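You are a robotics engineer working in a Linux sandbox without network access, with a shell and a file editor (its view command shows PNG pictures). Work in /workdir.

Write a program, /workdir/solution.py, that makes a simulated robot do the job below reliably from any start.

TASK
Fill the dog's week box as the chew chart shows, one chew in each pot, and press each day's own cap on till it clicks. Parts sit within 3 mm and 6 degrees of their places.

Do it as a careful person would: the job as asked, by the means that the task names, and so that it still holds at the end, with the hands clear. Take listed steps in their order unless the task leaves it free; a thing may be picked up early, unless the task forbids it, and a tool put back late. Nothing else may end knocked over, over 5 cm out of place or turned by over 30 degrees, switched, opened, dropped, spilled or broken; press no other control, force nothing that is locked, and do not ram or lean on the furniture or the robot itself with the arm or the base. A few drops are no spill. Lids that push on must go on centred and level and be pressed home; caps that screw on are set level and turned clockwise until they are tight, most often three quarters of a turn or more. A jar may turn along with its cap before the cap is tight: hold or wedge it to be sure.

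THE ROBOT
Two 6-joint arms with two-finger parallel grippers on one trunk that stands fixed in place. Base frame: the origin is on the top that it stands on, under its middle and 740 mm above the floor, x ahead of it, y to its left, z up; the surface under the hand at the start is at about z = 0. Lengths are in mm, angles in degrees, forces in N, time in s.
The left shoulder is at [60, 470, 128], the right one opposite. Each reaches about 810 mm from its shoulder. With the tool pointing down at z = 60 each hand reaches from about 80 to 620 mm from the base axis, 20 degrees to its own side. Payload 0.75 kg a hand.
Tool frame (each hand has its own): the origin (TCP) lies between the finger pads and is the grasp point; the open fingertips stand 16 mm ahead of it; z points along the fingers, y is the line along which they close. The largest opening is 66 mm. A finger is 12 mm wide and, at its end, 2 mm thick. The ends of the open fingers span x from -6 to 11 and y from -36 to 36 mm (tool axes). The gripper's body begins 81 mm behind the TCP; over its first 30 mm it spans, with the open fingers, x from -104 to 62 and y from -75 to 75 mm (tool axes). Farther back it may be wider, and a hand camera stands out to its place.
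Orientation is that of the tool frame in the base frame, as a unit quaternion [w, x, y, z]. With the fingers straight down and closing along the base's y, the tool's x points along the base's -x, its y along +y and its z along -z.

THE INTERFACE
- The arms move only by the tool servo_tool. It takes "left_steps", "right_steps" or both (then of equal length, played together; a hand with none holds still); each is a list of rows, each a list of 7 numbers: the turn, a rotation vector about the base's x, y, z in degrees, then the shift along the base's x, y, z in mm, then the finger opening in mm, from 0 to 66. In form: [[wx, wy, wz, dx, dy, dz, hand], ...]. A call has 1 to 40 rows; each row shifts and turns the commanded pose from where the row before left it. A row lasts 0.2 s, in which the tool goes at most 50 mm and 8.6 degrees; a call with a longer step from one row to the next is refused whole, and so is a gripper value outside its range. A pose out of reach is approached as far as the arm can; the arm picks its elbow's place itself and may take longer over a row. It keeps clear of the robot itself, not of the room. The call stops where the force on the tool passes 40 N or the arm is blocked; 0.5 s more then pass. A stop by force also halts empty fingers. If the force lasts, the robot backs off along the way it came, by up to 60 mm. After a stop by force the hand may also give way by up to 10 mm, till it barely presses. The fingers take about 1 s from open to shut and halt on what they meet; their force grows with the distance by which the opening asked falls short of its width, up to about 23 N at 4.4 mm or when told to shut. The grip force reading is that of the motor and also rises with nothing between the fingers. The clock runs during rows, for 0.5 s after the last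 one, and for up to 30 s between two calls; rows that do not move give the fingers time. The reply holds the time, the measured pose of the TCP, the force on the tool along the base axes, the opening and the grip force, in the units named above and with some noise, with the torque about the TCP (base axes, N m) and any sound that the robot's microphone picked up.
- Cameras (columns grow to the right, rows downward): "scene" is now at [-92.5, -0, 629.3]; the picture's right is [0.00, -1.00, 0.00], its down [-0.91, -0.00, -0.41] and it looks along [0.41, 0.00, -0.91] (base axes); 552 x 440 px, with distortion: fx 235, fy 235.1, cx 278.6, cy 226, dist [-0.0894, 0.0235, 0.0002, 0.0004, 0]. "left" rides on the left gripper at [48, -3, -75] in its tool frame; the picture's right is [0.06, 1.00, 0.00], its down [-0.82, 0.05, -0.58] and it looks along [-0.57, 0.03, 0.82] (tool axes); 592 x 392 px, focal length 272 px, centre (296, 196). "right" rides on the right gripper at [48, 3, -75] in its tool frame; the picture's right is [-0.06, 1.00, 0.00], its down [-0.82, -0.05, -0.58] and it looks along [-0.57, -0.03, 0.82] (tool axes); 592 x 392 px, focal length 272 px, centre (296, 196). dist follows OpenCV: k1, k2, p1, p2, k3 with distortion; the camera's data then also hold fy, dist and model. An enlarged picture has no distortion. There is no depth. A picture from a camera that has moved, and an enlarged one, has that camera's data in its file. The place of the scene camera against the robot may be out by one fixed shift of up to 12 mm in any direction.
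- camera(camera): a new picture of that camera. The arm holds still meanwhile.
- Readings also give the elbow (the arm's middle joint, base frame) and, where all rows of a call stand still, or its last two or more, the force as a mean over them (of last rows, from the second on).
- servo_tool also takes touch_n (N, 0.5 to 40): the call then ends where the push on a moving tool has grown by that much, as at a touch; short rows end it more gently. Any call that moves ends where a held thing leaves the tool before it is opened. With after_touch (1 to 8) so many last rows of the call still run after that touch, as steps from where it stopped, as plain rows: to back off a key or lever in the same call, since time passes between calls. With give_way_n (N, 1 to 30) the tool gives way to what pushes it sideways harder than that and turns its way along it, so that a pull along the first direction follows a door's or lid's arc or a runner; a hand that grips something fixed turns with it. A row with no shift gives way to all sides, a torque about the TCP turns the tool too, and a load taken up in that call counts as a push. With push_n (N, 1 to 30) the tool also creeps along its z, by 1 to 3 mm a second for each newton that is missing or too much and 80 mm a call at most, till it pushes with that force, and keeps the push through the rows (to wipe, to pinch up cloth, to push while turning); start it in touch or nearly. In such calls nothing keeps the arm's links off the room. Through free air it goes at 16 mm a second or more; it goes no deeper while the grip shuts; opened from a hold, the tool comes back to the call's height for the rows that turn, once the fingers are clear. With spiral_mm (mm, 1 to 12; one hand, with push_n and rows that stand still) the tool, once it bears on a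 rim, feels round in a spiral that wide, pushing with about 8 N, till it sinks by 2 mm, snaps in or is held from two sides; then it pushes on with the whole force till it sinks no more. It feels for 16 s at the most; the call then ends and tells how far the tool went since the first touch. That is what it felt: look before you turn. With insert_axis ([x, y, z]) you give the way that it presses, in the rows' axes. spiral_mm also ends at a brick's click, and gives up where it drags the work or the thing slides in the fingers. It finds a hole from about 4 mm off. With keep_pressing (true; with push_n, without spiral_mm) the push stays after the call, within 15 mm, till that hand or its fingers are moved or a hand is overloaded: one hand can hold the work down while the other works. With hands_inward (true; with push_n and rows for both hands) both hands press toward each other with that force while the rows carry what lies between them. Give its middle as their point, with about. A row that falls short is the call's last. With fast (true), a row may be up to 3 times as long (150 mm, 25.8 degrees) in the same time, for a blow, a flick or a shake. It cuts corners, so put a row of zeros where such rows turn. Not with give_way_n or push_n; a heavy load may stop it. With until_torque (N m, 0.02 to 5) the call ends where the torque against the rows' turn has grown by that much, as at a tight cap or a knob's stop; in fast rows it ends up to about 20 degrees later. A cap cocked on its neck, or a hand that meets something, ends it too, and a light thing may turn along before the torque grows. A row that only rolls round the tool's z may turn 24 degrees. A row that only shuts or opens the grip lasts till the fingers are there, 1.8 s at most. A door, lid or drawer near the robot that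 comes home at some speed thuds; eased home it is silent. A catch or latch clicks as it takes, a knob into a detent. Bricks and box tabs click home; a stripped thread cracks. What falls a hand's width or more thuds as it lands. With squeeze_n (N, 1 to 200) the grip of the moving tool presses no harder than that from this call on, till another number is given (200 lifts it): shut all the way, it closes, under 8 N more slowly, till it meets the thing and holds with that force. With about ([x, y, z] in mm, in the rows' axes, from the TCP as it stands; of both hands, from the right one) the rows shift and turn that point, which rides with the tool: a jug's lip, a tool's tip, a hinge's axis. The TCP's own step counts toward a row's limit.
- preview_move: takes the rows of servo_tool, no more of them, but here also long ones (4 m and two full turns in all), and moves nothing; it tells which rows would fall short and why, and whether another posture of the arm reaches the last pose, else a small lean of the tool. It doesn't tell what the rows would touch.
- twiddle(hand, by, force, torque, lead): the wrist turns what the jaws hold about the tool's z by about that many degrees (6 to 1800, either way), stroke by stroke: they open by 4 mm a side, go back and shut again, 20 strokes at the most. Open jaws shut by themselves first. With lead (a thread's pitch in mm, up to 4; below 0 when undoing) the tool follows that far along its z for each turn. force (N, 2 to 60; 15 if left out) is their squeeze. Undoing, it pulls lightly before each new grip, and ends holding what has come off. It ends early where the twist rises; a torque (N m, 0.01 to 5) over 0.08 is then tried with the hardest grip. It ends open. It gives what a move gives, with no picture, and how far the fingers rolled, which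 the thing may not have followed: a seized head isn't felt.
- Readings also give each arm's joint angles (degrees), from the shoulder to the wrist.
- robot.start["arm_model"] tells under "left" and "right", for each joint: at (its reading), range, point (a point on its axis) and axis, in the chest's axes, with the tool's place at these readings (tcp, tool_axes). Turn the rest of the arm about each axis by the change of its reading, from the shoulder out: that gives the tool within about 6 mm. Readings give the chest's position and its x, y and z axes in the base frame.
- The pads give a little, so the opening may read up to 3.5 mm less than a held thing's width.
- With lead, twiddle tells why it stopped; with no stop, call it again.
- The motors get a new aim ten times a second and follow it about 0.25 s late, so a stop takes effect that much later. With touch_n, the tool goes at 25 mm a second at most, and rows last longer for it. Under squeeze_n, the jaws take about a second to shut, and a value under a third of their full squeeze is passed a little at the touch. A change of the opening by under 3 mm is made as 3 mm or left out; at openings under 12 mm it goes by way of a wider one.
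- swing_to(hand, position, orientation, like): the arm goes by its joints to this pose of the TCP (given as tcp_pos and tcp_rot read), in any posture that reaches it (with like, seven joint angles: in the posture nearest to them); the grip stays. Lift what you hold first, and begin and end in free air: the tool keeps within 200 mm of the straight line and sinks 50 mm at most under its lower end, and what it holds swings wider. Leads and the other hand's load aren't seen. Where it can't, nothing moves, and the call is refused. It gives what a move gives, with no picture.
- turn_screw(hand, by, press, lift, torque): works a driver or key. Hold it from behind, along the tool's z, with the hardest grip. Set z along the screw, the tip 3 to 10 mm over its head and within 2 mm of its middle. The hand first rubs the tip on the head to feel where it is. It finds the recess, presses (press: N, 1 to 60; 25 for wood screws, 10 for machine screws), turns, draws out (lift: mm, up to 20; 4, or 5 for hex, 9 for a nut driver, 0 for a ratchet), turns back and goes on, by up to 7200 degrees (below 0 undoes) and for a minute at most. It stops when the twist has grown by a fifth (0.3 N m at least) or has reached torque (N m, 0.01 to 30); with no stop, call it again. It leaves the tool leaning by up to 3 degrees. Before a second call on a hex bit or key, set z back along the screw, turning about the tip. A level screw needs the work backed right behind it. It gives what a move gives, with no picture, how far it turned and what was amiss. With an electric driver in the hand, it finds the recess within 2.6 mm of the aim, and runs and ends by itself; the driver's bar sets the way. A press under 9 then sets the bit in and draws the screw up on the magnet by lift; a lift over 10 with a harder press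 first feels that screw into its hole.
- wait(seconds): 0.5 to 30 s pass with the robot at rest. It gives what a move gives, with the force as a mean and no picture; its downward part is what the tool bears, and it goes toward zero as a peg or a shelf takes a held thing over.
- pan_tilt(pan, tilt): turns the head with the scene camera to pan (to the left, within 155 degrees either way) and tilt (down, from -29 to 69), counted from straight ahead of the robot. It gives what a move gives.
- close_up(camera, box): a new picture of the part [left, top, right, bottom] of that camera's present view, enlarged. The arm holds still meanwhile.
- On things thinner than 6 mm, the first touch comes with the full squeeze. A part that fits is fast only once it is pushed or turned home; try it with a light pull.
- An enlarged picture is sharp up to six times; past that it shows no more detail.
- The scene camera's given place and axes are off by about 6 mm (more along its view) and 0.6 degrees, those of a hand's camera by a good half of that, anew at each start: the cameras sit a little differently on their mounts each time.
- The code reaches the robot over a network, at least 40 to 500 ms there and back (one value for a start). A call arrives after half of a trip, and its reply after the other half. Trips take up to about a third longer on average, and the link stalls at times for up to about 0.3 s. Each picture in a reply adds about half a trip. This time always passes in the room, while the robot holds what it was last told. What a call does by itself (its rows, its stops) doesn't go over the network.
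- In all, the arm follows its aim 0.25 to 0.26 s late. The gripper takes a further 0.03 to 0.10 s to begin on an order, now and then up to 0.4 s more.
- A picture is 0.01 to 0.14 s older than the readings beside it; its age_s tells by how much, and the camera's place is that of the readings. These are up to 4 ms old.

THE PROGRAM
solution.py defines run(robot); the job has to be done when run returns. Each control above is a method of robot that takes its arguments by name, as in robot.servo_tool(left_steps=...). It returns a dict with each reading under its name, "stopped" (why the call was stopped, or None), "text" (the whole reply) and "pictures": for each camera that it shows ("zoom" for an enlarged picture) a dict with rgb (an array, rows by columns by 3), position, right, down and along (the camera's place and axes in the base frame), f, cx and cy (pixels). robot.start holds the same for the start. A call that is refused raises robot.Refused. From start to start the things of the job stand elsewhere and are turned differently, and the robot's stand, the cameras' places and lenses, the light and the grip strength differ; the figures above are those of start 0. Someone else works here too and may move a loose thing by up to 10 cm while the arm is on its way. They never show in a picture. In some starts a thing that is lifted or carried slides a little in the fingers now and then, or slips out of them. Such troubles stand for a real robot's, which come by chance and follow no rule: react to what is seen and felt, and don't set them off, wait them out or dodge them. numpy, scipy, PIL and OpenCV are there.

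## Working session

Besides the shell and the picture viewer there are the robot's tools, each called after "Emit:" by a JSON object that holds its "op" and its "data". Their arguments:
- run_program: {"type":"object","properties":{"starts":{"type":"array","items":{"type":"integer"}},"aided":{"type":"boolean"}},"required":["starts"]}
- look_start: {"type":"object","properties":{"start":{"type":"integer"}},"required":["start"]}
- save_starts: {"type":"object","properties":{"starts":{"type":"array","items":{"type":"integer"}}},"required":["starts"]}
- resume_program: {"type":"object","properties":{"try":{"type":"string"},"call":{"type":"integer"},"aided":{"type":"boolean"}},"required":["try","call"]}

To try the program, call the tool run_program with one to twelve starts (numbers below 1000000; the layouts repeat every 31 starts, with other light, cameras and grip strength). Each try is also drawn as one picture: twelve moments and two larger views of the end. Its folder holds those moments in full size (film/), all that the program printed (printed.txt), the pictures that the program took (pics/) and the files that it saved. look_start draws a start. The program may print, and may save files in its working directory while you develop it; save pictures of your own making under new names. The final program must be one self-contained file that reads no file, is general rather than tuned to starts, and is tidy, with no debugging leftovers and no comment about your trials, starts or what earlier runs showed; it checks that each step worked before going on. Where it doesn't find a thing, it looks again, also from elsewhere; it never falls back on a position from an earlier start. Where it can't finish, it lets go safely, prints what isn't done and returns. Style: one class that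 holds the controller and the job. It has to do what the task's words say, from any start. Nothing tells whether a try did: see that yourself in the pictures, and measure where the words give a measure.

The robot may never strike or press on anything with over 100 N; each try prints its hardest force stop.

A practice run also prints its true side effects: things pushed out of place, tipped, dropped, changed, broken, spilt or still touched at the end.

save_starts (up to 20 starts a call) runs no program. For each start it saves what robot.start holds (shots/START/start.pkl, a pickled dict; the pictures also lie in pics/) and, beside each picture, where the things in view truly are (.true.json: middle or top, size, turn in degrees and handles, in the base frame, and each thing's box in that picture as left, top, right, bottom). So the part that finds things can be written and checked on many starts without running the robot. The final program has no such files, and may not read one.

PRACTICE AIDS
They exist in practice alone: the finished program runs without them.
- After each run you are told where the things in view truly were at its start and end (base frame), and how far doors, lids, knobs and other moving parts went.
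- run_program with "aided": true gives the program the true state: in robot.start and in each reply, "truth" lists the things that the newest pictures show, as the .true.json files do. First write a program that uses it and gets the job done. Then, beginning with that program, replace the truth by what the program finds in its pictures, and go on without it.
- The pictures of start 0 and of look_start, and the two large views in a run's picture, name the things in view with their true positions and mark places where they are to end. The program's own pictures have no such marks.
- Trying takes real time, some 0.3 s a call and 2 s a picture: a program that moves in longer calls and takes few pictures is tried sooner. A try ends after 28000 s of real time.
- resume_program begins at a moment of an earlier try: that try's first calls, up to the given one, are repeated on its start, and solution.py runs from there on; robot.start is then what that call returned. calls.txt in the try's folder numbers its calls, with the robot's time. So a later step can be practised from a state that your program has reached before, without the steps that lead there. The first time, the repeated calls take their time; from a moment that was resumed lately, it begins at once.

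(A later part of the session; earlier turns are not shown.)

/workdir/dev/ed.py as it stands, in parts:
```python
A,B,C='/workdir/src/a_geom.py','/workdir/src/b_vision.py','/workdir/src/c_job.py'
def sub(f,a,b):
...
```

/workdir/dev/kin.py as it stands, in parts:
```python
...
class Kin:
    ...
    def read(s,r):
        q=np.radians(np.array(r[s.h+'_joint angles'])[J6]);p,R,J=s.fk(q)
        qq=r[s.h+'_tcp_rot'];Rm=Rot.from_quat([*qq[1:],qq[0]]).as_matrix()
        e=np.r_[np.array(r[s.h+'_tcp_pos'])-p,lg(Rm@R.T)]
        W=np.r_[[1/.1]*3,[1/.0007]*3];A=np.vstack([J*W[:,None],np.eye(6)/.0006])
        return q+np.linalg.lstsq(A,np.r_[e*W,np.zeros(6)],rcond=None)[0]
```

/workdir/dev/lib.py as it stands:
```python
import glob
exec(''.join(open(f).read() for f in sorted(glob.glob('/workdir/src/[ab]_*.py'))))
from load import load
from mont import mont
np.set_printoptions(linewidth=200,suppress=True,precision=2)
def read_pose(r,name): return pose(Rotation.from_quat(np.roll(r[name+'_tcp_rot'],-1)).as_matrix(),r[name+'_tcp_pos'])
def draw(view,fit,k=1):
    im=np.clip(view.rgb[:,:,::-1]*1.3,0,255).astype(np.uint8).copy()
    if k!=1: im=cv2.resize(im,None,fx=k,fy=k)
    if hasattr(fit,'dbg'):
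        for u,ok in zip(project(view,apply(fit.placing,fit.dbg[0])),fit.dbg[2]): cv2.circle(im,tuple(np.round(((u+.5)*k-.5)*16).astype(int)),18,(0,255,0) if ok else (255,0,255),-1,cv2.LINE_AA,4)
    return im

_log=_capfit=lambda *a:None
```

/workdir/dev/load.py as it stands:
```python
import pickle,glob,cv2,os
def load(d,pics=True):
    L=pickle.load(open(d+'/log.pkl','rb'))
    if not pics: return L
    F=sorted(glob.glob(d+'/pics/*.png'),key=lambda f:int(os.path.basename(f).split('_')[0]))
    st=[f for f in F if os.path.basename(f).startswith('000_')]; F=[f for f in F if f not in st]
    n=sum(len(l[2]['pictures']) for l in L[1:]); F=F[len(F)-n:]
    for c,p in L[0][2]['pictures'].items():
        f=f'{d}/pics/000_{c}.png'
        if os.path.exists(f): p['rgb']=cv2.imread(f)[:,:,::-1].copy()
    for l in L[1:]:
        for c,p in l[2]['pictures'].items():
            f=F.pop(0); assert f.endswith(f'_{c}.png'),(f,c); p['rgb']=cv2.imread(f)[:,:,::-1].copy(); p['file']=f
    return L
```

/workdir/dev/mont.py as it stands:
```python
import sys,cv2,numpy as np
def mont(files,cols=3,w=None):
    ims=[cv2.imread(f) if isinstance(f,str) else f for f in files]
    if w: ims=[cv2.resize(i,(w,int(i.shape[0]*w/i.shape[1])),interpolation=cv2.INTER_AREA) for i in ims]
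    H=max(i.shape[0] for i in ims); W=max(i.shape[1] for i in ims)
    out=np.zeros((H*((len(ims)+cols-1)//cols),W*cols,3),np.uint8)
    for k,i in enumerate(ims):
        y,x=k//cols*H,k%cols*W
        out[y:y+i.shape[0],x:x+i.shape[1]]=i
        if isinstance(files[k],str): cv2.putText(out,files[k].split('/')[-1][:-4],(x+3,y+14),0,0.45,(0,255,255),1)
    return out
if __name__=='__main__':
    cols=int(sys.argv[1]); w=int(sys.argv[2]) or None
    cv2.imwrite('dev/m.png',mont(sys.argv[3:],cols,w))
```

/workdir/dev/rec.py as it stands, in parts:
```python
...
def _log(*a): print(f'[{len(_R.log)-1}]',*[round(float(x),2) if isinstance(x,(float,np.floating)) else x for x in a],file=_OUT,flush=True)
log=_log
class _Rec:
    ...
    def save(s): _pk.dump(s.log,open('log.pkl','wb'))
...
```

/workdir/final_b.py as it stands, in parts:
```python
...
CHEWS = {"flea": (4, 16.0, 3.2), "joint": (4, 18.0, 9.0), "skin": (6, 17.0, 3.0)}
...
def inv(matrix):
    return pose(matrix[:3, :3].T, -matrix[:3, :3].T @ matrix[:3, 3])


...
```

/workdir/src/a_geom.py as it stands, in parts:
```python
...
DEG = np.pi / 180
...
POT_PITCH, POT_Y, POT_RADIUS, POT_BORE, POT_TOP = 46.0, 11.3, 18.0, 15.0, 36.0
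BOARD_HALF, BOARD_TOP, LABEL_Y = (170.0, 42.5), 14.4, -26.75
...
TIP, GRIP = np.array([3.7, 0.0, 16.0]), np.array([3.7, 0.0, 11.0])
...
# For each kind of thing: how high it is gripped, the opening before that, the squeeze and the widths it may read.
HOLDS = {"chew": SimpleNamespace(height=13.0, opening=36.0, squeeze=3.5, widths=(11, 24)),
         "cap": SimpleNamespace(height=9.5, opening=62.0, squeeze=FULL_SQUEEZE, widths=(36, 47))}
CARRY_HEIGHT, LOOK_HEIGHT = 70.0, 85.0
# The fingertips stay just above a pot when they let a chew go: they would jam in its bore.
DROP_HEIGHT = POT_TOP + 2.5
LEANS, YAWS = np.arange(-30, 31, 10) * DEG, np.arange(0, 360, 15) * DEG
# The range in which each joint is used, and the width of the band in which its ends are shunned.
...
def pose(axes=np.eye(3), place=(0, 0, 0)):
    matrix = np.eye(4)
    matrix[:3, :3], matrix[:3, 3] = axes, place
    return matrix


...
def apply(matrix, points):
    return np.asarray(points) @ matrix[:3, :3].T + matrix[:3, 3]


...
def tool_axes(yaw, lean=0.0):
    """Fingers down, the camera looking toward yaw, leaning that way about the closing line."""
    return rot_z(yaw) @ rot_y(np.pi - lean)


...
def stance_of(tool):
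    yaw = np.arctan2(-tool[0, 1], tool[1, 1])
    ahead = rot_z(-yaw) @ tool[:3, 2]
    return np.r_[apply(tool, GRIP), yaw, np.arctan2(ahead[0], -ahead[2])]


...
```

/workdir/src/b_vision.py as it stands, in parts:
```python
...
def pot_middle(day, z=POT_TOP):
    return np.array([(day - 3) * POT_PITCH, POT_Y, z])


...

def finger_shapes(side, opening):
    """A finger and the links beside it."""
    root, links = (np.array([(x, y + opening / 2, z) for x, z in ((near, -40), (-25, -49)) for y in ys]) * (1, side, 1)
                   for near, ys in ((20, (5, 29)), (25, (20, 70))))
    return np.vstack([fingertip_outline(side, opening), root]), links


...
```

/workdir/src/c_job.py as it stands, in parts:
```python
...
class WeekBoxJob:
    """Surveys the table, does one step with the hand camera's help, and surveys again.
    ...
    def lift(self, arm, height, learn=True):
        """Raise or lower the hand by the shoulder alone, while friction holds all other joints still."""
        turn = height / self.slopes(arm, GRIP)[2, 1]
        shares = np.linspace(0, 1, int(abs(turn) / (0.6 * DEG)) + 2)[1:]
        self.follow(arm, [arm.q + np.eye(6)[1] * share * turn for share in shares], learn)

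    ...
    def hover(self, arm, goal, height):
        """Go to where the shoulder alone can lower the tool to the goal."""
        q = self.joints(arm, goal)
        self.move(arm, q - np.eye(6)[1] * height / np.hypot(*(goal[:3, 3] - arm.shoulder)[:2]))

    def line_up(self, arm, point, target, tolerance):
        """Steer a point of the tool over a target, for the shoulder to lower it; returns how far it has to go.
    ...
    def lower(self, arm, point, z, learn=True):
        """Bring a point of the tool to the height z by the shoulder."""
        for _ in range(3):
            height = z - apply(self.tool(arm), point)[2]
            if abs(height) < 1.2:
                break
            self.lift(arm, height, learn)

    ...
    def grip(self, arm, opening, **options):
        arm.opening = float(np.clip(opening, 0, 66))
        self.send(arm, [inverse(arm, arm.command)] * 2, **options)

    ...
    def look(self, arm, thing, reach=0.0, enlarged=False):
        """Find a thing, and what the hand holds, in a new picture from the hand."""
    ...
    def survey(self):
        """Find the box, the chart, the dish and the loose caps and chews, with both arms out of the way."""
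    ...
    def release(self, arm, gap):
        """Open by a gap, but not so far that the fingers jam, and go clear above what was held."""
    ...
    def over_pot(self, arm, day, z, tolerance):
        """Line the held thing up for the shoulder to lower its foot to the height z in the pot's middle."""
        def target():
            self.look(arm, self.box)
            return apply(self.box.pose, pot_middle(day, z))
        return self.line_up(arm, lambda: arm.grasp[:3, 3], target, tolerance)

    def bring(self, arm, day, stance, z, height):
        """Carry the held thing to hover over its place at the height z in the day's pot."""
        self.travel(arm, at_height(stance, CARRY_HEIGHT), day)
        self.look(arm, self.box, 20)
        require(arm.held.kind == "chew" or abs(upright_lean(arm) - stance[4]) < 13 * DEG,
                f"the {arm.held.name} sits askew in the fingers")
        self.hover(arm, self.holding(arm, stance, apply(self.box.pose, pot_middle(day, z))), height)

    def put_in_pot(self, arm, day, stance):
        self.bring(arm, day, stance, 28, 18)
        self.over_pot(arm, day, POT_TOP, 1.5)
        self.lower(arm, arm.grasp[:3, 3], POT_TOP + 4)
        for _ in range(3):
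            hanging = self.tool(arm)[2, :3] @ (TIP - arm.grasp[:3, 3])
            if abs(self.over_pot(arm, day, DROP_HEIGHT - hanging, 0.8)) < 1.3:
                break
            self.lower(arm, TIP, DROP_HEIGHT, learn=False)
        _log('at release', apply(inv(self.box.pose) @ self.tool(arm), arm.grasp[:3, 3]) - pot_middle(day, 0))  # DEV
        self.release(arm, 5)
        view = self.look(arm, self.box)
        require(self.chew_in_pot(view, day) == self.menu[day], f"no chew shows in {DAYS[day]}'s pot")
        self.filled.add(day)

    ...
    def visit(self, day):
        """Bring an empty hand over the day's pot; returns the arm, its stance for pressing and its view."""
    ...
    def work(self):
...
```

View /workdir/dev/m.png

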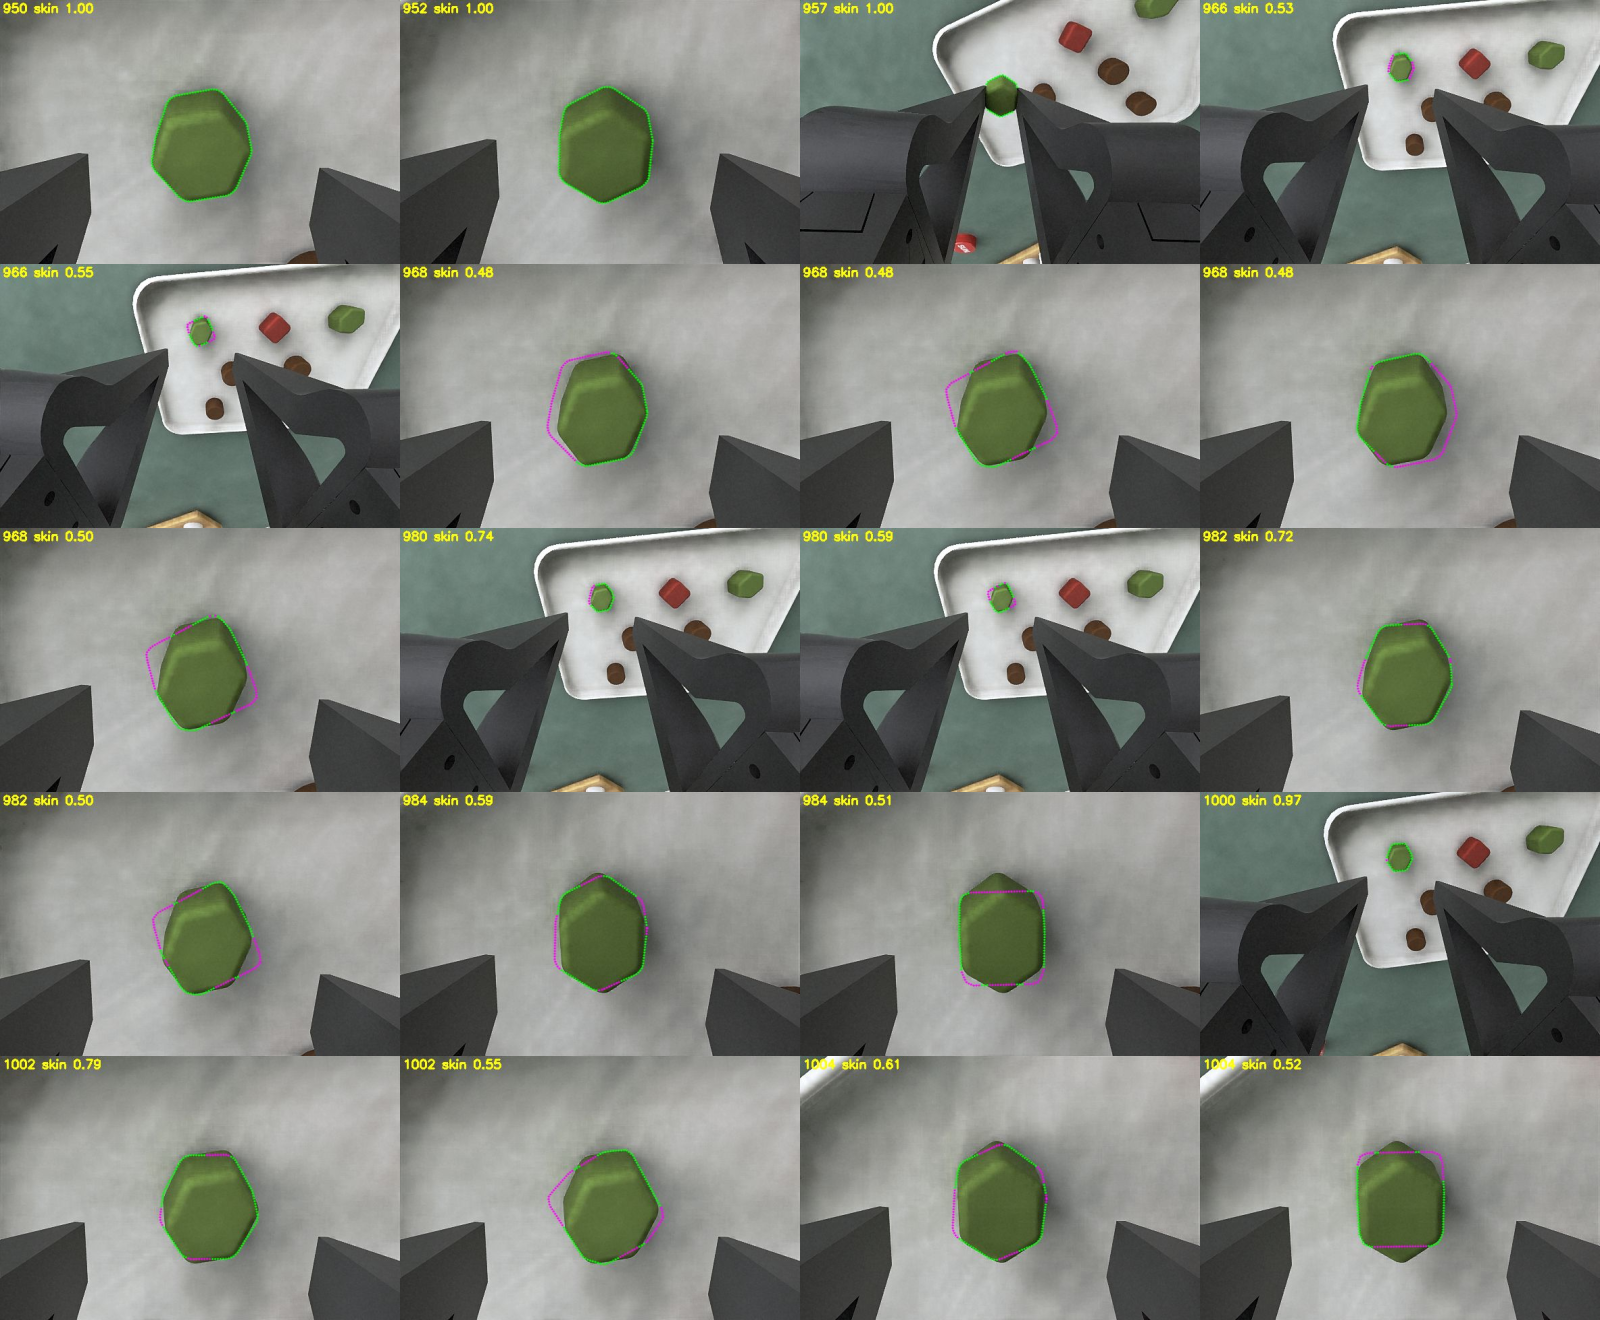

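```bash
cd /workdir && awk -F'[][]' '$2>=935 && $2<=1000' runs/027_start39/dev.txt | cut -c1-200; awk -F'[][]' '$2>=690 && $2<=730' runs/027_start232/dev.txt | cut -c1-200;  python3 - <<'E'
import sys;sys.path.insert(0,'dev')
import cv2,glob
from mont import mont
F=sorted(glob.glob('runs/027_start39/fit_09[5-9]*'))[:12]+sorted(glob.glob('runs/027_start232/fit_07[0-2]*'))[:8]
cv2.imwrite('dev/m.png',mont([cv2.imread(f) for f in F[:20]],4,400))
E
```

```text
[936] fit skin 0.96
[941] REL ramp skin left 0.0 0.0 -16.0 0 0 16.2 19.3 0.0 3.9 0.92 -0.21 4.65 0.2 24.89 -0.13
[943] route 2 cost 0.3 least 0.0
[945] fit skin 0.58
[945] fit skin 0.31
[947] fit skin 0.56
[947] fit skin 0.47
[949] fit skin 0.6
[949] fit skin 0.44
[950] line_up [ 0.16 -0.23]
[951] at grip [0.49 0.43 1.11]
[954] fit skin 0.67
[954] fit skin 0.71
[960] REL hard skin left 0.0 0.0 -16.0 0 0 14.6 19.6 6.0 5.1 1.0 -0.6 3.69 0.21 25.37 -0.37
[962] route 4 cost 0.5 least 0.0
[964] fit skin 0.45
[964] fit skin 0.38
[964] TROUBLE high12 the skin chew is not where it was
[965] route 11 cost 1.1 least 0.0
[972] scene fit wood 0.89
[972] scene fit grey 0.68
[972] SURVEY box [274.72 -81.08] -94.74 pots ------- filled [] capped [] loose sun(148,48) mon(392,-123) tue(255,-346) wed(393,-255) thu(99,-257) fri(464,-402) sat(150,-97) fle(219,221) ski(235,164) s
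[972] route 11 cost 1.1 least 0.0
[974] sighted left [-1.16  0.35 -0.36  1.56 -0.54 -1.34] [-7.98 -6.88]
[974] route 2 cost 0.2 least 0.0
[976] fit skin 0.43
[976] fit skin 0.42
[976] TROUBLE high8 the skin chew is not where it was
[977] route 11 cost 1.2 least 0.0
[984] scene fit wood 0.89
[984] scene fit grey 0.69
[984] SURVEY box [274.72 -81.09] -94.74 pots ------- filled [] capped [] loose sun(148,48) mon(392,-123) tue(256,-346) wed(393,-255) thu(99,-257) fri(464,-402) sat(150,-97) fle(219,221) ski(235,164) s
[984] route 11 cost 1.1 least 0.0
[986] sighted left [-1.1   0.36 -0.33  1.3  -0.66 -1.54] [-7.41 -6.3 ]
[986] route 2 cost 0.2 least 0.0
[988] fit skin 0.53
[988] fit skin 0.52
[990] fit skin 0.73
[990] fit skin 0.46
[992] fit skin 0.72
[992] fit skin 0.53
[993] line_up [-0.39  0.51]
[994] at grip [1.69 0.85 0.39]
[997] fit skin 0.73
[690] route 1 cost 0.1 least 0.0
[692] fit joint 0.52
[692] fit joint 0.31
[694] fit joint 0.85
[695] line_up [ 0.51 -1.47]
[696] line_up [ 0.29 -1.06]
[698] at grip [-0.47 -0.72  0.12]
[701] fit joint 0.84
[706] REL high12 joint left 0.0 0.0 -12.0 0 0 15.8 20.8 0.0 5.7 0.29 0.31 2.2 0.89 28.13 0.15
[708] route 1 cost 0.1 least 0.0
[710] fit joint 0.48
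[710] fit joint 0.41
[710] TROUBLE high8 the joint chew is not where it was
[711] route 11 cost 1.1 least 0.0
[718] scene fit wood 0.76
[718] scene fit grey 0.67
[718] SURVEY box [330.87 -30.44] 91.38 pots ------- filled [] capped [] loose sun(207,69) mon(290,-373) tue(170,-366) wed(170,-549) thu(171,-30) fri(577,-300) sat(186,-119) fle(171,283) ski(181,226) s
[718] route 10 cost 1.0 least 0.0
[720] sighted left [ 0.74 -0.2   0.57 -2.14 -0.29  3.24] [6.79 7.77]
[720] route 1 cost 0.1 least 0.0
[722] fit joint 0.61
[722] fit joint 0.34
[724] fit joint 0.92
[725] line_up [ 0.85 -1.51]
[726] line_up [0.06 0.45]
[728] at grip [1.4  0.18 1.14]
```

View /workdir/dev/m.png

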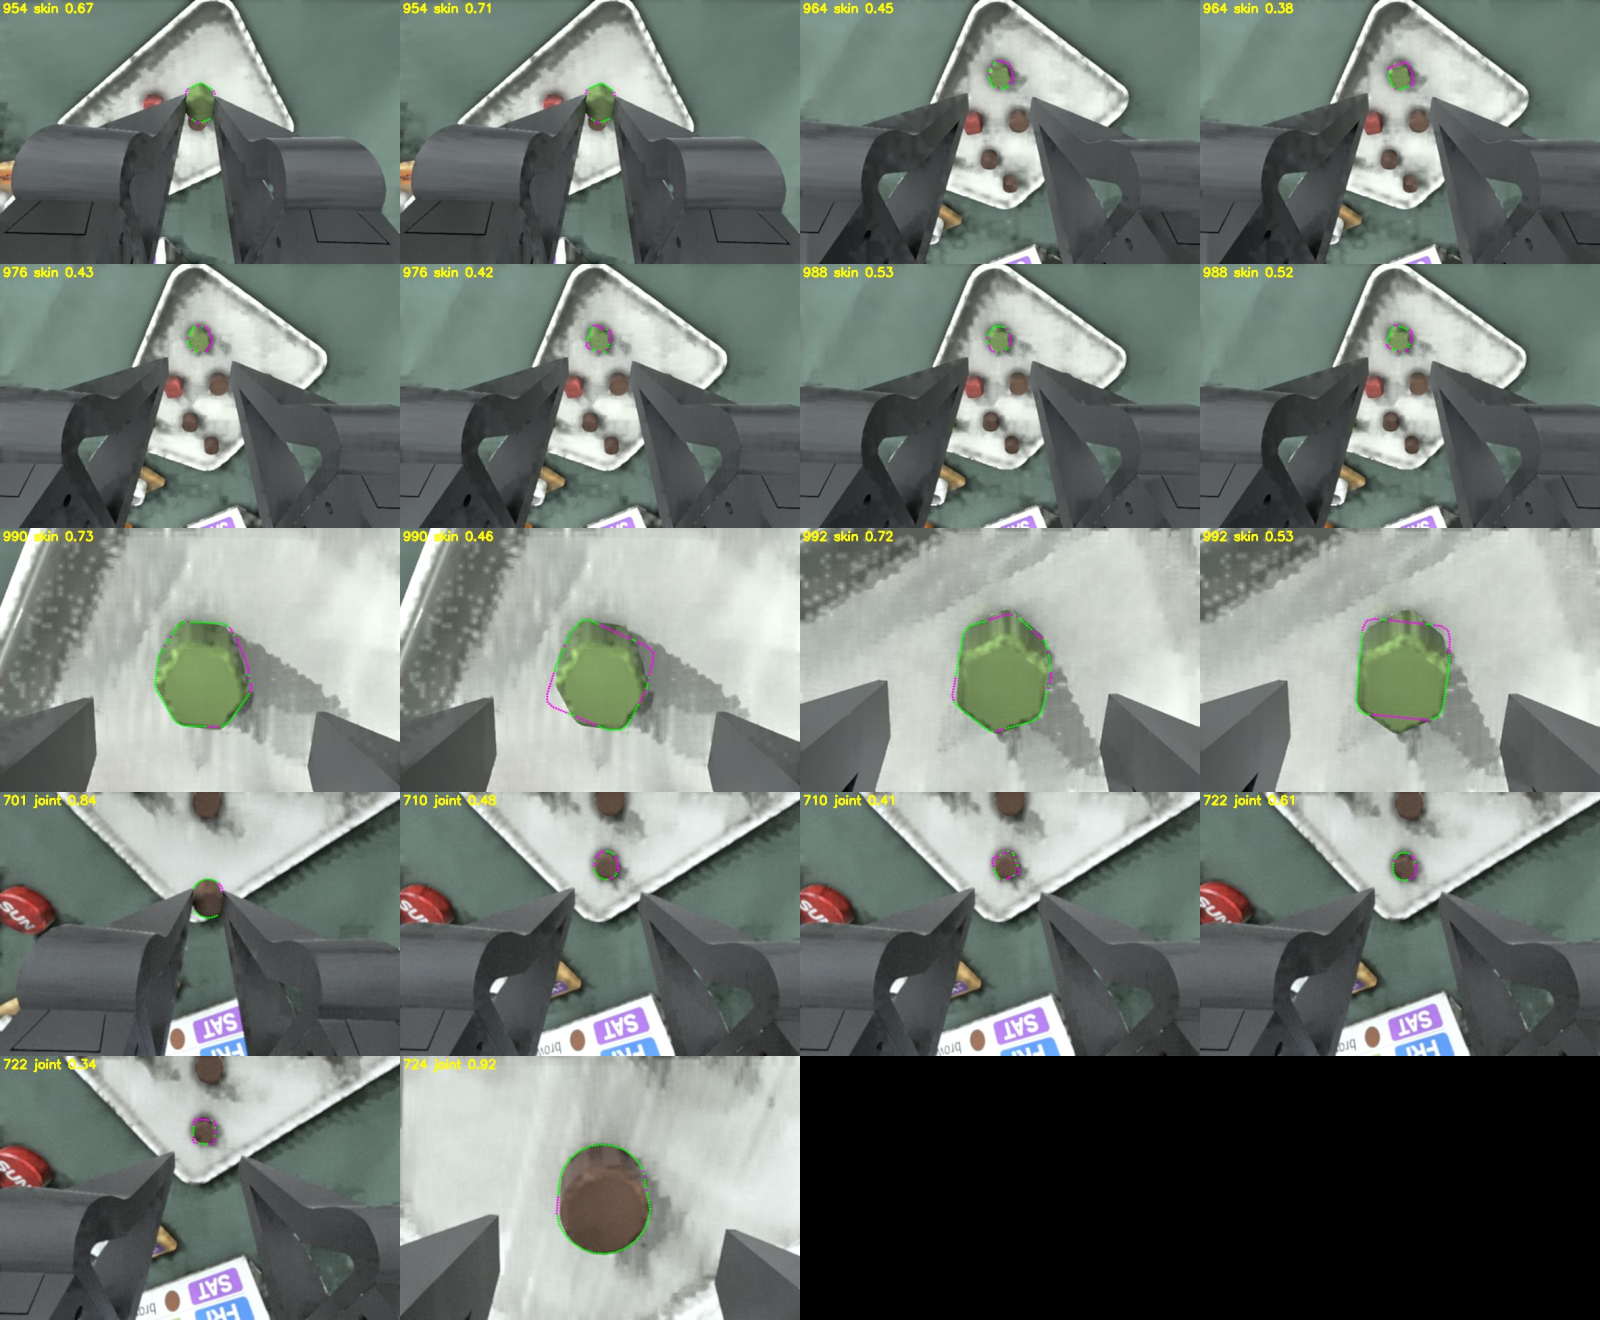

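```bash
cd /workdir && python3 - <<'E'
import glob,numpy as np
np.set_printoptions(precision=1,suppress=True,linewidth=200)
R=[]
for d in glob.glob('runs/027_start*'):
    for l in open(d+'/dev.txt'):
        if ' REL ' in l:
            p=l.split();R.append((p[2],p[3],d[-3:],p[0],*map(float,p[5:])))
H=dict(high12=17,high8=17,low=8)
for grp in (13,17,8):
    S=[r for r in R if H.get(r[0],13)==grp];X=np.array([r[4:] for r in S])
    z=X[:,13]-11-grp;print(grp,len(S),'foot z - nominal',np.percentile(z,[0,1,10,50,90,99,100]),'x',np.percentile(X[:,11]-3.7,[0,1,50,99,100]))
    for i in np.argsort(-z)[:4]: print('   ',S[i][:4],X[i,[2,3,5,11,12,13]])
E
grep -n "def put_in_pot" -A22 dev/sol_015.py; grep -h "at release" runs/022_start*/dev.txt | awk '{print $NF}' | tr -d ']' | sort -n | tr '\n' ' '; awk -F'[][]' '$2>=1255 && $2<=1290' runs/027_start39/dev.txt | cut -c1-200
```

```text
13 454 foot z - nominal [-2.7 -0.5  0.2  1.1  1.8  2.3  5.5] x [-4.9 -2.4 -0.4  4.4  5.8]
    ('base8', 'flea', '232', '[589]') [-13.    2.   15.1   1.5   0.8  29.5]
    ('soft', 'joint', 't59', '[1358]') [-17.    0.   17.5   2.5   0.2  26.6]
    ('hard', 'joint', 't59', '[1254]') [-17.    0.   17.1   1.6   0.2  26.5]
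    ('base8', 'flea', 't59', '[570]') [-9.   0.  15.2  1.9  0.4 26.4]
17 174 foot z - nominal [-0.8 -0.5  0.2  1.1  1.7  2.2  5.8] x [-3.1 -2.1 -0.5  5.7  6. ]
    ('high8', 'flea', '232', '[569]') [-14.    3.   15.    0.6   1.1  33.8]
    ('high8', 'joint', 't56', '[737]') [-12.    0.   15.6   9.7   0.2  30.2]
    ('high12', 'joint', 't39', '[239]') [-13.    1.   17.3   4.3   0.2  30.1]
    ('high8', 'skin', '232', '[1016]') [-10.    0.   16.1   3.9   0.3  30.1]
8 80 foot z - nominal [-0.3 -0.3  0.3  1.   2.   3.7  5.3] x [-2.9 -2.4 -0.5  3.3  3.3]
    ('low', 'flea', '232', '[609]') [-25.    2.   15.2   1.5   0.8  24.3]
    ('low', 'joint', 't56', '[922]') [-23.    0.   15.6   4.3  -0.2  22.2]
    ('low', 'flea', 't59', '[590]') [-21.    0.   15.2   3.2   0.3  21.8]
    ('low', 'skin', 't59', '[1176]') [-21.    0.   16.    2.    0.2  21.4]
1198:    def put_in_pot(self, arm, day, stance):
1199-        self.bring(arm, day, stance, 28, 18)
1200-        self.over_pot(arm, day, 30, 1.0)
1201-        self.lower(arm, arm.grasp[:3, 3], 28)
1202-        _log('at release', apply(inv(self.box.pose) @ self.tool(arm), arm.grasp[:3, 3]) - pot_middle(day, 0))  # DEV
1203-        self.release(arm, 8)
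1204-        self.grip(arm, HOLDS["chew"].opening)
1205-        require(self.chew_in_pot(self.look(arm, self.box), day) == self.menu[day], f"no chew shows in {DAYS[day]}'s pot")
1206-        self.filled.add(day)
1207-
1208-    def put_on_pot(self, arm, day, stance):
1209-        self.bring(arm, day, stance, 40, 10)
1210-        self.over_pot(arm, day, 42, 1.0)
1211-        clicks = self.clicks
1212-        for _ in range(3):
1213-            self.lower(arm, arm.grasp[:3, 3], 40)
1214-            self.over_pot(arm, day, POT_TOP - 0.5, 0.6)
1215-            self.lower(arm, arm.grasp[:3, 3], CAP_SEAT + 2.5, learn=False)
1216-            self.look(arm, self.box)
1217-            cap = pose(place=-pot_middle(day, 0)) @ inv(self.box.pose) @ self.tool(arm) @ arm.grasp
1218-            _log('engaged', cap[:3, 3], tilt_of(cap) / DEG)  # DEV
1219-            if self.clicks > clicks or cap[2, 3] < POT_TOP - 3 and tilt_of(cap) < 6 * DEG:
1220-                break
        26.03 26.63 26.81 27.16 27.26 27.39 27.82 27.93 28.16 28.25 28.26 28.31 28.68 28.85 28.87 28.87 28.93 28.96 28.99 29.01 29.07 29.09 29.09 29.21 29.21 29.22 29.29 29.33 29.33 29.33 29.35 29.37 29.55 29.58 29.61 29.61 29.68 29.75 29.77 29.77 29.81 29.82 29.82 29.84 29.91 29.96 29.97 30.04 30.08 30.11 30.11 30.13 30.14 30.16 30.19 30.27 30.32 30.35 30.36 30.44 30.66 30.67 30.67 30.72 30.75 30.75 30.77 30.86 30.97 30.98 31.01 31.06 31.07 31.52 32.18 33.73 [1255] line_up [0.17 0.09]
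[1256] at grip [ 0.1   0.02 -0.18]
[1259] fit joint 1.0
[1264] REL high8 joint left 0.52 -1.93 -8.0 3 0 17.3 22.1 0.0 3.8 0.16 -0.26 4.06 0.34 29.36 -0.09
[1266] route 3 cost 0.3 least 0.0
[1268] fit joint 0.83
[1270] fit joint 0.86
[1271] line_up [ 0.48 -0.15]
[1272] at grip [-0.1   0.18  0.33]
[1274] STOPPED stopped in row 7 (left hand): the held thing left the tool; the commanded pose is now the measured one
[1274] TEXT stopped in row 7 (left hand): the held thing left the tool; the commanded pose is now the measured one
[1274] TROUBLE base8 the left arm stopped: stopped in row 7 (left hand): the held thing left the tool; the commanded pose is now the measured one
[1277] route 12 cost 1.2 least 0.0
[1284] scene fit wood 0.89
[1284] scene fit grey 0.69
[1284] SURVEY box [274.72 -81.09] -94.74 pots ------- filled [] capped [] loose sun(148,48) mon(392,-123) tue(256,-346) wed(393,-255) thu(99,-257) fri(464,-402) sat(150,-97) fle(219,221) ski(235,164) 
[1284] route 12 cost 1.2 least 0.0
[1286] fit joint 0.83
[1288] fit joint 0.88
[1289] line_up [0.59 0.85]
```

```bash
cd /workdir && grep -l "left the tool\|left the fingers\|askew" runs/*/printed.txt runs/*/dev.txt 2>/dev/null | xargs grep -H "left the tool\|left the fingers\|askew" | grep -v "^runs/019\|^runs/021" | cut -c1-170 | sort | uniq | head -50
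```

```text
runs/011_start1/dev.txt:[358] TROUBLE the friday cap sits askew in the fingers
runs/011_start1/dev.txt:[398] TROUBLE the friday cap lies askew
runs/011_start1/dev.txt:[424] TROUBLE the thursday cap sits askew in the fingers
runs/011_start1/dev.txt:[454] TROUBLE the thursday cap sits askew in the fingers
runs/011_start1/dev.txt:[485] TROUBLE the wednesday cap sits askew in the fingers
runs/011_start1/dev.txt:[515] TROUBLE the wednesday cap sits askew in the fingers
runs/011_start1/dev.txt:[740] TROUBLE the thursday cap sits askew in the fingers
runs/011_start1/dev.txt:[774] TROUBLE the thursday cap sits askew in the fingers
runs/011_start1/dev.txt:[803] TROUBLE the wednesday cap sits askew in the fingers
runs/011_start1/dev.txt:[829] TROUBLE the wednesday cap sits askew in the fingers
runs/011_start1/dev.txt:[857] TROUBLE the thursday cap sits askew in the fingers
runs/011_start1/dev.txt:[888] TROUBLE the thursday cap sits askew in the fingers
runs/011_start1/dev.txt:[920] TROUBLE the wednesday cap sits askew in the fingers
runs/011_start1/dev.txt:[951] TROUBLE the wednesday cap sits askew in the fingers
runs/011_start1/printed.txt:Trying again: the friday cap lies askew.
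runs/011_start1/printed.txt:Trying again: the friday cap sits askew in the fingers.
runs/011_start1/printed.txt:Trying again: the thursday cap sits askew in the fingers.
runs/011_start1/printed.txt:Trying again: the wednesday cap sits askew in the fingers.
runs/015_start16/dev.txt:[356] TROUBLE the friday cap lies askew
runs/015_start16/printed.txt:Trying again: the friday cap lies askew.
runs/015_start20/dev.txt:[315] TROUBLE the wednesday cap lies askew
runs/015_start20/printed.txt:Trying again: the wednesday cap lies askew.
runs/015_start23/dev.txt:[420] TROUBLE the thursday cap lies askew
runs/015_start23/dev.txt:[473] TROUBLE the wednesday cap lies askew
runs/015_start23/dev.txt:[483] TROUBLE the wednesday cap lies askew
runs/015_start23/printed.txt:Trying again: the thursday cap lies askew.
runs/015_start23/printed.txt:Trying again: the wednesday cap lies askew.
runs/015_start9/dev.txt:[367] TROUBLE the friday cap lies askew
runs/015_start9/printed.txt:Trying again: the friday cap lies askew.
runs/016_start25/dev.txt:[183] TROUBLE the skin chew has left the fingers
runs/016_start25/dev.txt:[244] TROUBLE the joint chew has left the fingers
runs/016_start25/dev.txt:[278] TROUBLE the flea chew has left the fingers
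runs/016_start25/dev.txt:[298] TROUBLE the flea chew has left the fingers
runs/016_start25/dev.txt:[318] TROUBLE the flea chew has left the fingers
runs/016_start25/dev.txt:[372] TROUBLE the saturday cap has left the fingers
runs/016_start25/dev.txt:[396] TROUBLE the saturday cap has left the fingers
runs/016_start25/printed.txt:Trying again: the flea chew has left the fingers.
runs/016_start25/printed.txt:Trying again: the joint chew has left the fingers.
runs/016_start25/printed.txt:Trying again: the saturday cap has left the fingers.
runs/016_start25/printed.txt:Trying again: the skin chew has left the fingers.
runs/016_start27/dev.txt:[479] TROUBLE the wednesday cap has left the fingers
runs/016_start27/dev.txt:[566] TROUBLE the monday cap has left the fingers
runs/016_start27/dev.txt:[589] TROUBLE the monday cap sits askew in the fingers
runs/016_start27/dev.txt:[622] TROUBLE the sunday cap has left the fingers
runs/016_start27/dev.txt:[646] TROUBLE the sunday cap sits askew in the fingers
runs/016_start27/dev.txt:[716] TROUBLE the sunday cap has left the fingers
runs/016_start27/printed.txt:The monday cap lies askew and is put on anew.
runs/016_start27/printed.txt:The sunday cap lies askew and is put on anew.
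runs/016_start27/printed.txt:Trying again: the monday cap has left the fingers.
runs/016_start27/printed.txt:Trying again: the monday cap sits askew in the fingers.
```

```bash
cd /workdir && cat > dev/t_slide.py <<'E'
import sys,pickle,os
from lib import *
out=[]
for d in sys.argv[1:]:
    if not os.path.exists(d+'/fits.pkl'): continue
    F=pickle.load(open(d+'/fits.pkl','rb'));cur=None;L=load(d,False)
    for n,vp,col,a,f in F:
        if col not in CHEWS: continue
        held=abs(a[2][2,2]-2.25)<1e-6 or abs(a[2][2,2]-2.25*9)<1e-6
        if not held: cur=None;continue
        if cur is None: cur=[d[5:],n,col,a[1],[]];out.append(cur)
        cur[4].append(np.r_[(inv(cur[3])@f.placing)[:3,3],f.share])
Z=np.array([o[4][-1] for o in out]);print(len(Z),'last-first',Z.mean(0),Z.std(0),np.percentile(Z[:,2],[0,2,10,50,90,98,100]))
for o in sorted(out,key=lambda o:o[4][-1][2])[:12]: print(o[:3],*[x.round(1) for x in o[4]])
E
python3 dev/t_slide.py runs/01[78]_start* runs/022_start* runs/024*
```

```text
329 last-first [ 0.32  0.09 -0.19  0.91] [0.53 0.66 0.73 0.11] [-7.37 -2.28 -0.75 -0.1   0.47  0.84  1.61]
['024_start208', 27, 'joint'] [-0.3 -0.8 -0.5  0.5] [ 1.2  2.7 -5.8  1. ] [ 1.4  3.2 -6.3  0.9] [ 1.4  2.9 -6.2  0.9] [ 1.4  2.9 -6.2  0.9] [ 1.4  3.  -6.1  0.4] [ 1.4  3.1 -6.2  0.4] [ 1.4  2.9 -6.2  0.4] [ 1.8  4.5 -7.4  0.5]
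['022_start65', 63, 'skin'] [-0.8  0.3 -1.1  0.9] [-0.5  0.1 -2.2  1. ] [-0.3  0.2 -2.7  0.9] [-0.2  0.2 -2.8  0.9] [-0.2  0.1 -2.9  0.9] [-0.1  0.2 -2.9  0.9] [-0.1  0.2 -3.1  1. ] [-0.1  0.2 -3.1  0.9] [-0.1  0.2 -3.3  1. ] [-0.1  0.2 -3.2  1. ] [-0.1  0.2 -3.1  1. ] [-0.   0.2 -3.3  1. ]
['022_start115', 148, 'joint'] [ 0.3  0.  -0.   0.7] [ 0.4  0.1 -0.   0.9] [0.3 0.1 0.1 1. ] [0.3 0.  0.2 1. ] [0.3 0.1 0.1 1. ] [0.3 0.1 0.1 0.9] [ 0.3  0.1 -0.   0.8] [ 0.3  0.  -0.1  0.9] [ 0.4  0.  -0.3  0.9] [ 0.4  0.  -0.2  0.9] [ 0.5 -0.1 -0.3  0.7] [ 1.8 -1.  -2.1  0.6] [ 0.4 -0.  -0.3  0.6] [ 2.6 -0.8 -2.7  0.6]
['018_start47', 293, 'flea'] [-0.1  0.3 -1.   1. ] [ 0.2  0.2 -1.7  1. ] [ 0.4  0.2 -2.1  1. ] [ 0.6  0.2 -2.4  1. ] [ 0.7  0.3 -2.6  0.9] [ 0.7  0.3 -2.7  0.9]
['018_start59', 252, 'joint'] [-0.2 -0.1 -0.7  0.8] [-0.   0.2 -1.5  1. ] [ 0.1  0.4 -2.   1. ] [ 0.2  0.6 -2.4  0.9] [ 0.2  0.7 -2.6  0.9]
['022_start63', 182, 'joint'] [-0.1 -0.  -1.1  0.9] [ 0.1  0.2 -1.7  0.9] [ 0.3  0.4 -2.2  0.9] [ 0.5  0.4 -2.5  1. ] [ 0.6  0.6 -2.5  0.6] [ 0.6  0.5 -2.5  0.7]
['022_start100', 247, 'joint'] [-0.1  0.  -0.9  1. ] [-0.  -0.1 -1.2  1. ] [ 0.2  0.1 -1.6  1. ] [ 0.3  0.  -1.9  1. ] [ 0.3  0.  -1.9  1. ] [ 0.3  0.1 -1.9  0.9] [ 0.3  0.  -2.   1. ] [ 0.3 -0.  -2.1  1. ] [ 0.5 -0.1 -2.3  0.9] [ 0.5 -0.1 -2.3  0.8] [ 0.6 -0.  -2.4  0.9] [ 0.6 -0.  -2.4  0.9]
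['022_start52', 70, 'flea'] [ 0.2  0.  -0.9  0.8] [ 0.4  0.1 -1.3  1. ] [ 0.4  0.1 -1.4  0.8] [ 0.5  0.1 -1.5  0.9] [ 0.5  0.1 -1.7  0.9] [ 0.5  0.1 -1.9  0.9] [ 0.7 -0.  -1.9  0.8] [ 0.9  0.  -2.2  0.9] [ 0.8  0.  -2.2  0.9]
['018_start84', 94, 'joint'] [-0.5 -0.7 -0.6  0.7] [-0.4 -0.5 -1.   0.8] [-0.3 -0.3 -1.6  0.9] [-0.2 -0.2 -1.9  1. ] [-0.1 -0.1 -2.2  0.9]
['022_start48', 257, 'joint'] [ 0.3 -0.1 -1.3  1. ] [ 0.3 -0.4 -1.8  0.9] [ 0.5 -0.5 -2.1  0.9] [ 0.5 -0.6 -2.2  1. ] [ 0.6 -0.5 -2.2  0.6] [ 0.6 -0.5 -2.2  0.6] [ 0.6 -0.6 -2.1  0.8]
['022_start58', 213, 'joint'] [ 0.3 -0.6 -0.6  0.9] [ 0.1 -0.7 -0.7  0.9] [ 0.3 -0.8 -0.8  0.9] [ 0.1 -0.6 -0.6  0.8] [ 0.1 -0.5 -0.5  0.7] [ 0.2 -0.8 -0.7  0.8] [ 0.1 -0.6 -0.6  0.9] [ 0.2 -0.7 -0.6  0.8] [ 0.2 -1.  -0.9  0.6] [ 0.4 -1.5 -1.4  0.5] [ 0.7 -1.9 -0.5  0.3] [ 0.8 -2.2 -1.8  0.4]
['018_start59', 216, 'skin'] [ 0.2  0.  -0.9  0.9] [ 0.2 -0.  -1.3  0.9] [ 0.3 -0.1 -1.4  0.8] [ 0.4 -0.1 -1.6  1. ] [ 0.3 -0.2 -1.7  0.9]
```

```bash
cd /workdir && cat > dev/ed.py.tmp <<'E'
E
rm dev/ed.py.tmp; cat dev/ed.py; python3 - <<'E'
import re
p='src/c_job.py';s=open(p).read()
old=s[s.index("    def put_in_pot(self, arm, day, stance):"):s.index("        _log('at release'")]
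new='''    def lowest_foot(self, arm):
        """How low the held chew's foot can go in a pot's middle before the fingers come near its rim."""
        tool = self.tool(arm)
        edges = apply(tool, finger_edges(arm.width)) - apply(tool, arm.grasp[:3, 3])
        return max(POT_TOP - edges[np.hypot(*edges[:, :2].T) > POT_BORE - RIM_GAP, 2].min(), BOARD_TOP + 3)

    def put_in_pot(self, arm, day, stance):
        """The fingers do not fit into a pot: the chew is let go as low as they allow, so that it lands centred."""
        self.bring(arm, day, stance, 28, 18)
        self.over_pot(arm, day, POT_TOP, 1.5)
        self.lower(arm, arm.grasp[:3, 3], POT_TOP + 4)
        for _ in range(3):
            z = self.lowest_foot(arm)
            if abs(self.over_pot(arm, day, z, 0.8)) < 1.3:
                break
            self.lower(arm, arm.grasp[:3, 3], z, learn=False)
        _log('tips', apply(inv(self.box.pose) @ self.tool(arm), TIP) - pot_middle(day, 0), 'z', z, 'lean', stance_of(self.tool(arm))[4] / DEG, 'w', arm.width, arm.held.colour, arm.name)  # DEV
'''
s=s.replace(old,new).replace("        self.release(arm, 5)\n","        self.release(arm, 3.6)\n")
open(p,'w').write(s)
p='src/a_geom.py';s=open(p).read()
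s=s.replace('''# The fingertips stay just above a pot when they let a chew go: they would jam in its bore.
DROP_HEIGHT = POT_TOP + 2.5
''','''# The room that the fingers leave to a pot's rim when they take a chew down into it.
RIM_GAP = 1.5
''').replace("height=13.0, opening=36.0","height=14.5, opening=36.0")
open(p,'w').write(s)
p='src/b_vision.py';s=open(p).read()
s=s.replace('''def finger_shapes(side, opening):''','''def finger_edges(opening):
    """Points along the outer edges of both fingertips."""
    return np.array([(x, side * (opening / 2 + 1.85 + 0.57 * back), 16 - back) for back in np.arange(0, 14, 0.25)
                     for side in (-1, 1) for x in (-1.2 - 0.36 * back, 8.7 + 0.2 * back)])


def finger_shapes(side, opening):''')
open(p,'w').write(s)
E
cat > dev/exp_pot.py <<'E'

def run(robot):
    robot=_Rec(robot);t=_time.time();job=WeekBoxJob(robot)
    try:
        job.survey()
        for day,opening in ((0,17),(6,20.5)):
            try:
                arm,stance,view=job.visit(day)
                job.grip(arm,opening,squeeze_n=200);axes=tool_axes(*stance[3:])
                def target():
                    job.look(arm,job.box);return apply(job.box.pose,pot_middle(day,35))
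                job.hover(arm,pose(axes,apply(job.box.pose,pot_middle(day,35))-axes@TIP),9)
                job.line_up(arm,lambda:TIP,target,.6);job.lower(arm,TIP,39,learn=False);job.line_up(arm,lambda:TIP,target,.6)
                last=None;still=0
                for i in range(12):
                    job.lift(arm,-1.5,learn=False);p=apply(inv(job.box.pose)@job.tool(arm),TIP)-pot_middle(day,0)
                    log('PROBE',opening,p,job.reply[arm.name+'_force'],arm.width,'lean',stance_of(job.tool(arm))[4]/DEG)
                    still=still+1 if last is not None and last-p[2]<.4 else 0;last=p[2]
                    if still>1: break
                job.look(arm,job.box);log('PROBED',opening,apply(inv(job.box.pose)@job.tool(arm),TIP)-pot_middle(day,0),arm.width,'lean',stance_of(job.tool(arm))[4]/DEG)
                job.lift(arm,30,learn=False)
            except RuntimeError as e: log('TROUBLE',e)
        plain=job.next_step
        job.next_step=lambda a:(lambda s:s if s and s[0]==job.fill else None)(plain(a))
        job.work()
    except Exception: log('CRASH',_tb.format_exc());print(_tb.format_exc()[-600:])
    finally: log('END calls',len(robot.log),'real',_time.time()-t,'sim',job.reply['time_s']);robot.save();_pk.dump(_FITS,open('fits.pkl','wb'))
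E
grep -n DROP_HEIGHT src/*.py; dev/build.sh dev/exp_pot.py
```

```text
A,B,C='/workdir/src/a_geom.py','/workdir/src/b_vision.py','/workdir/src/c_job.py'
def sub(f,a,b):
    s=open(f).read();assert s.count(a)==1,(f,a[:60],s.count(a));open(f,'w').write(s.replace(a,b))
def between(f,a,b,new):
    s=open(f).read();assert s.count(a)==1,(f,a[:60],s.count(a));i=s.index(a);j=s.index(b,i) if b else len(s);open(f,'w').write(s[:i]+new+s[j:])
1695 solution.py
```

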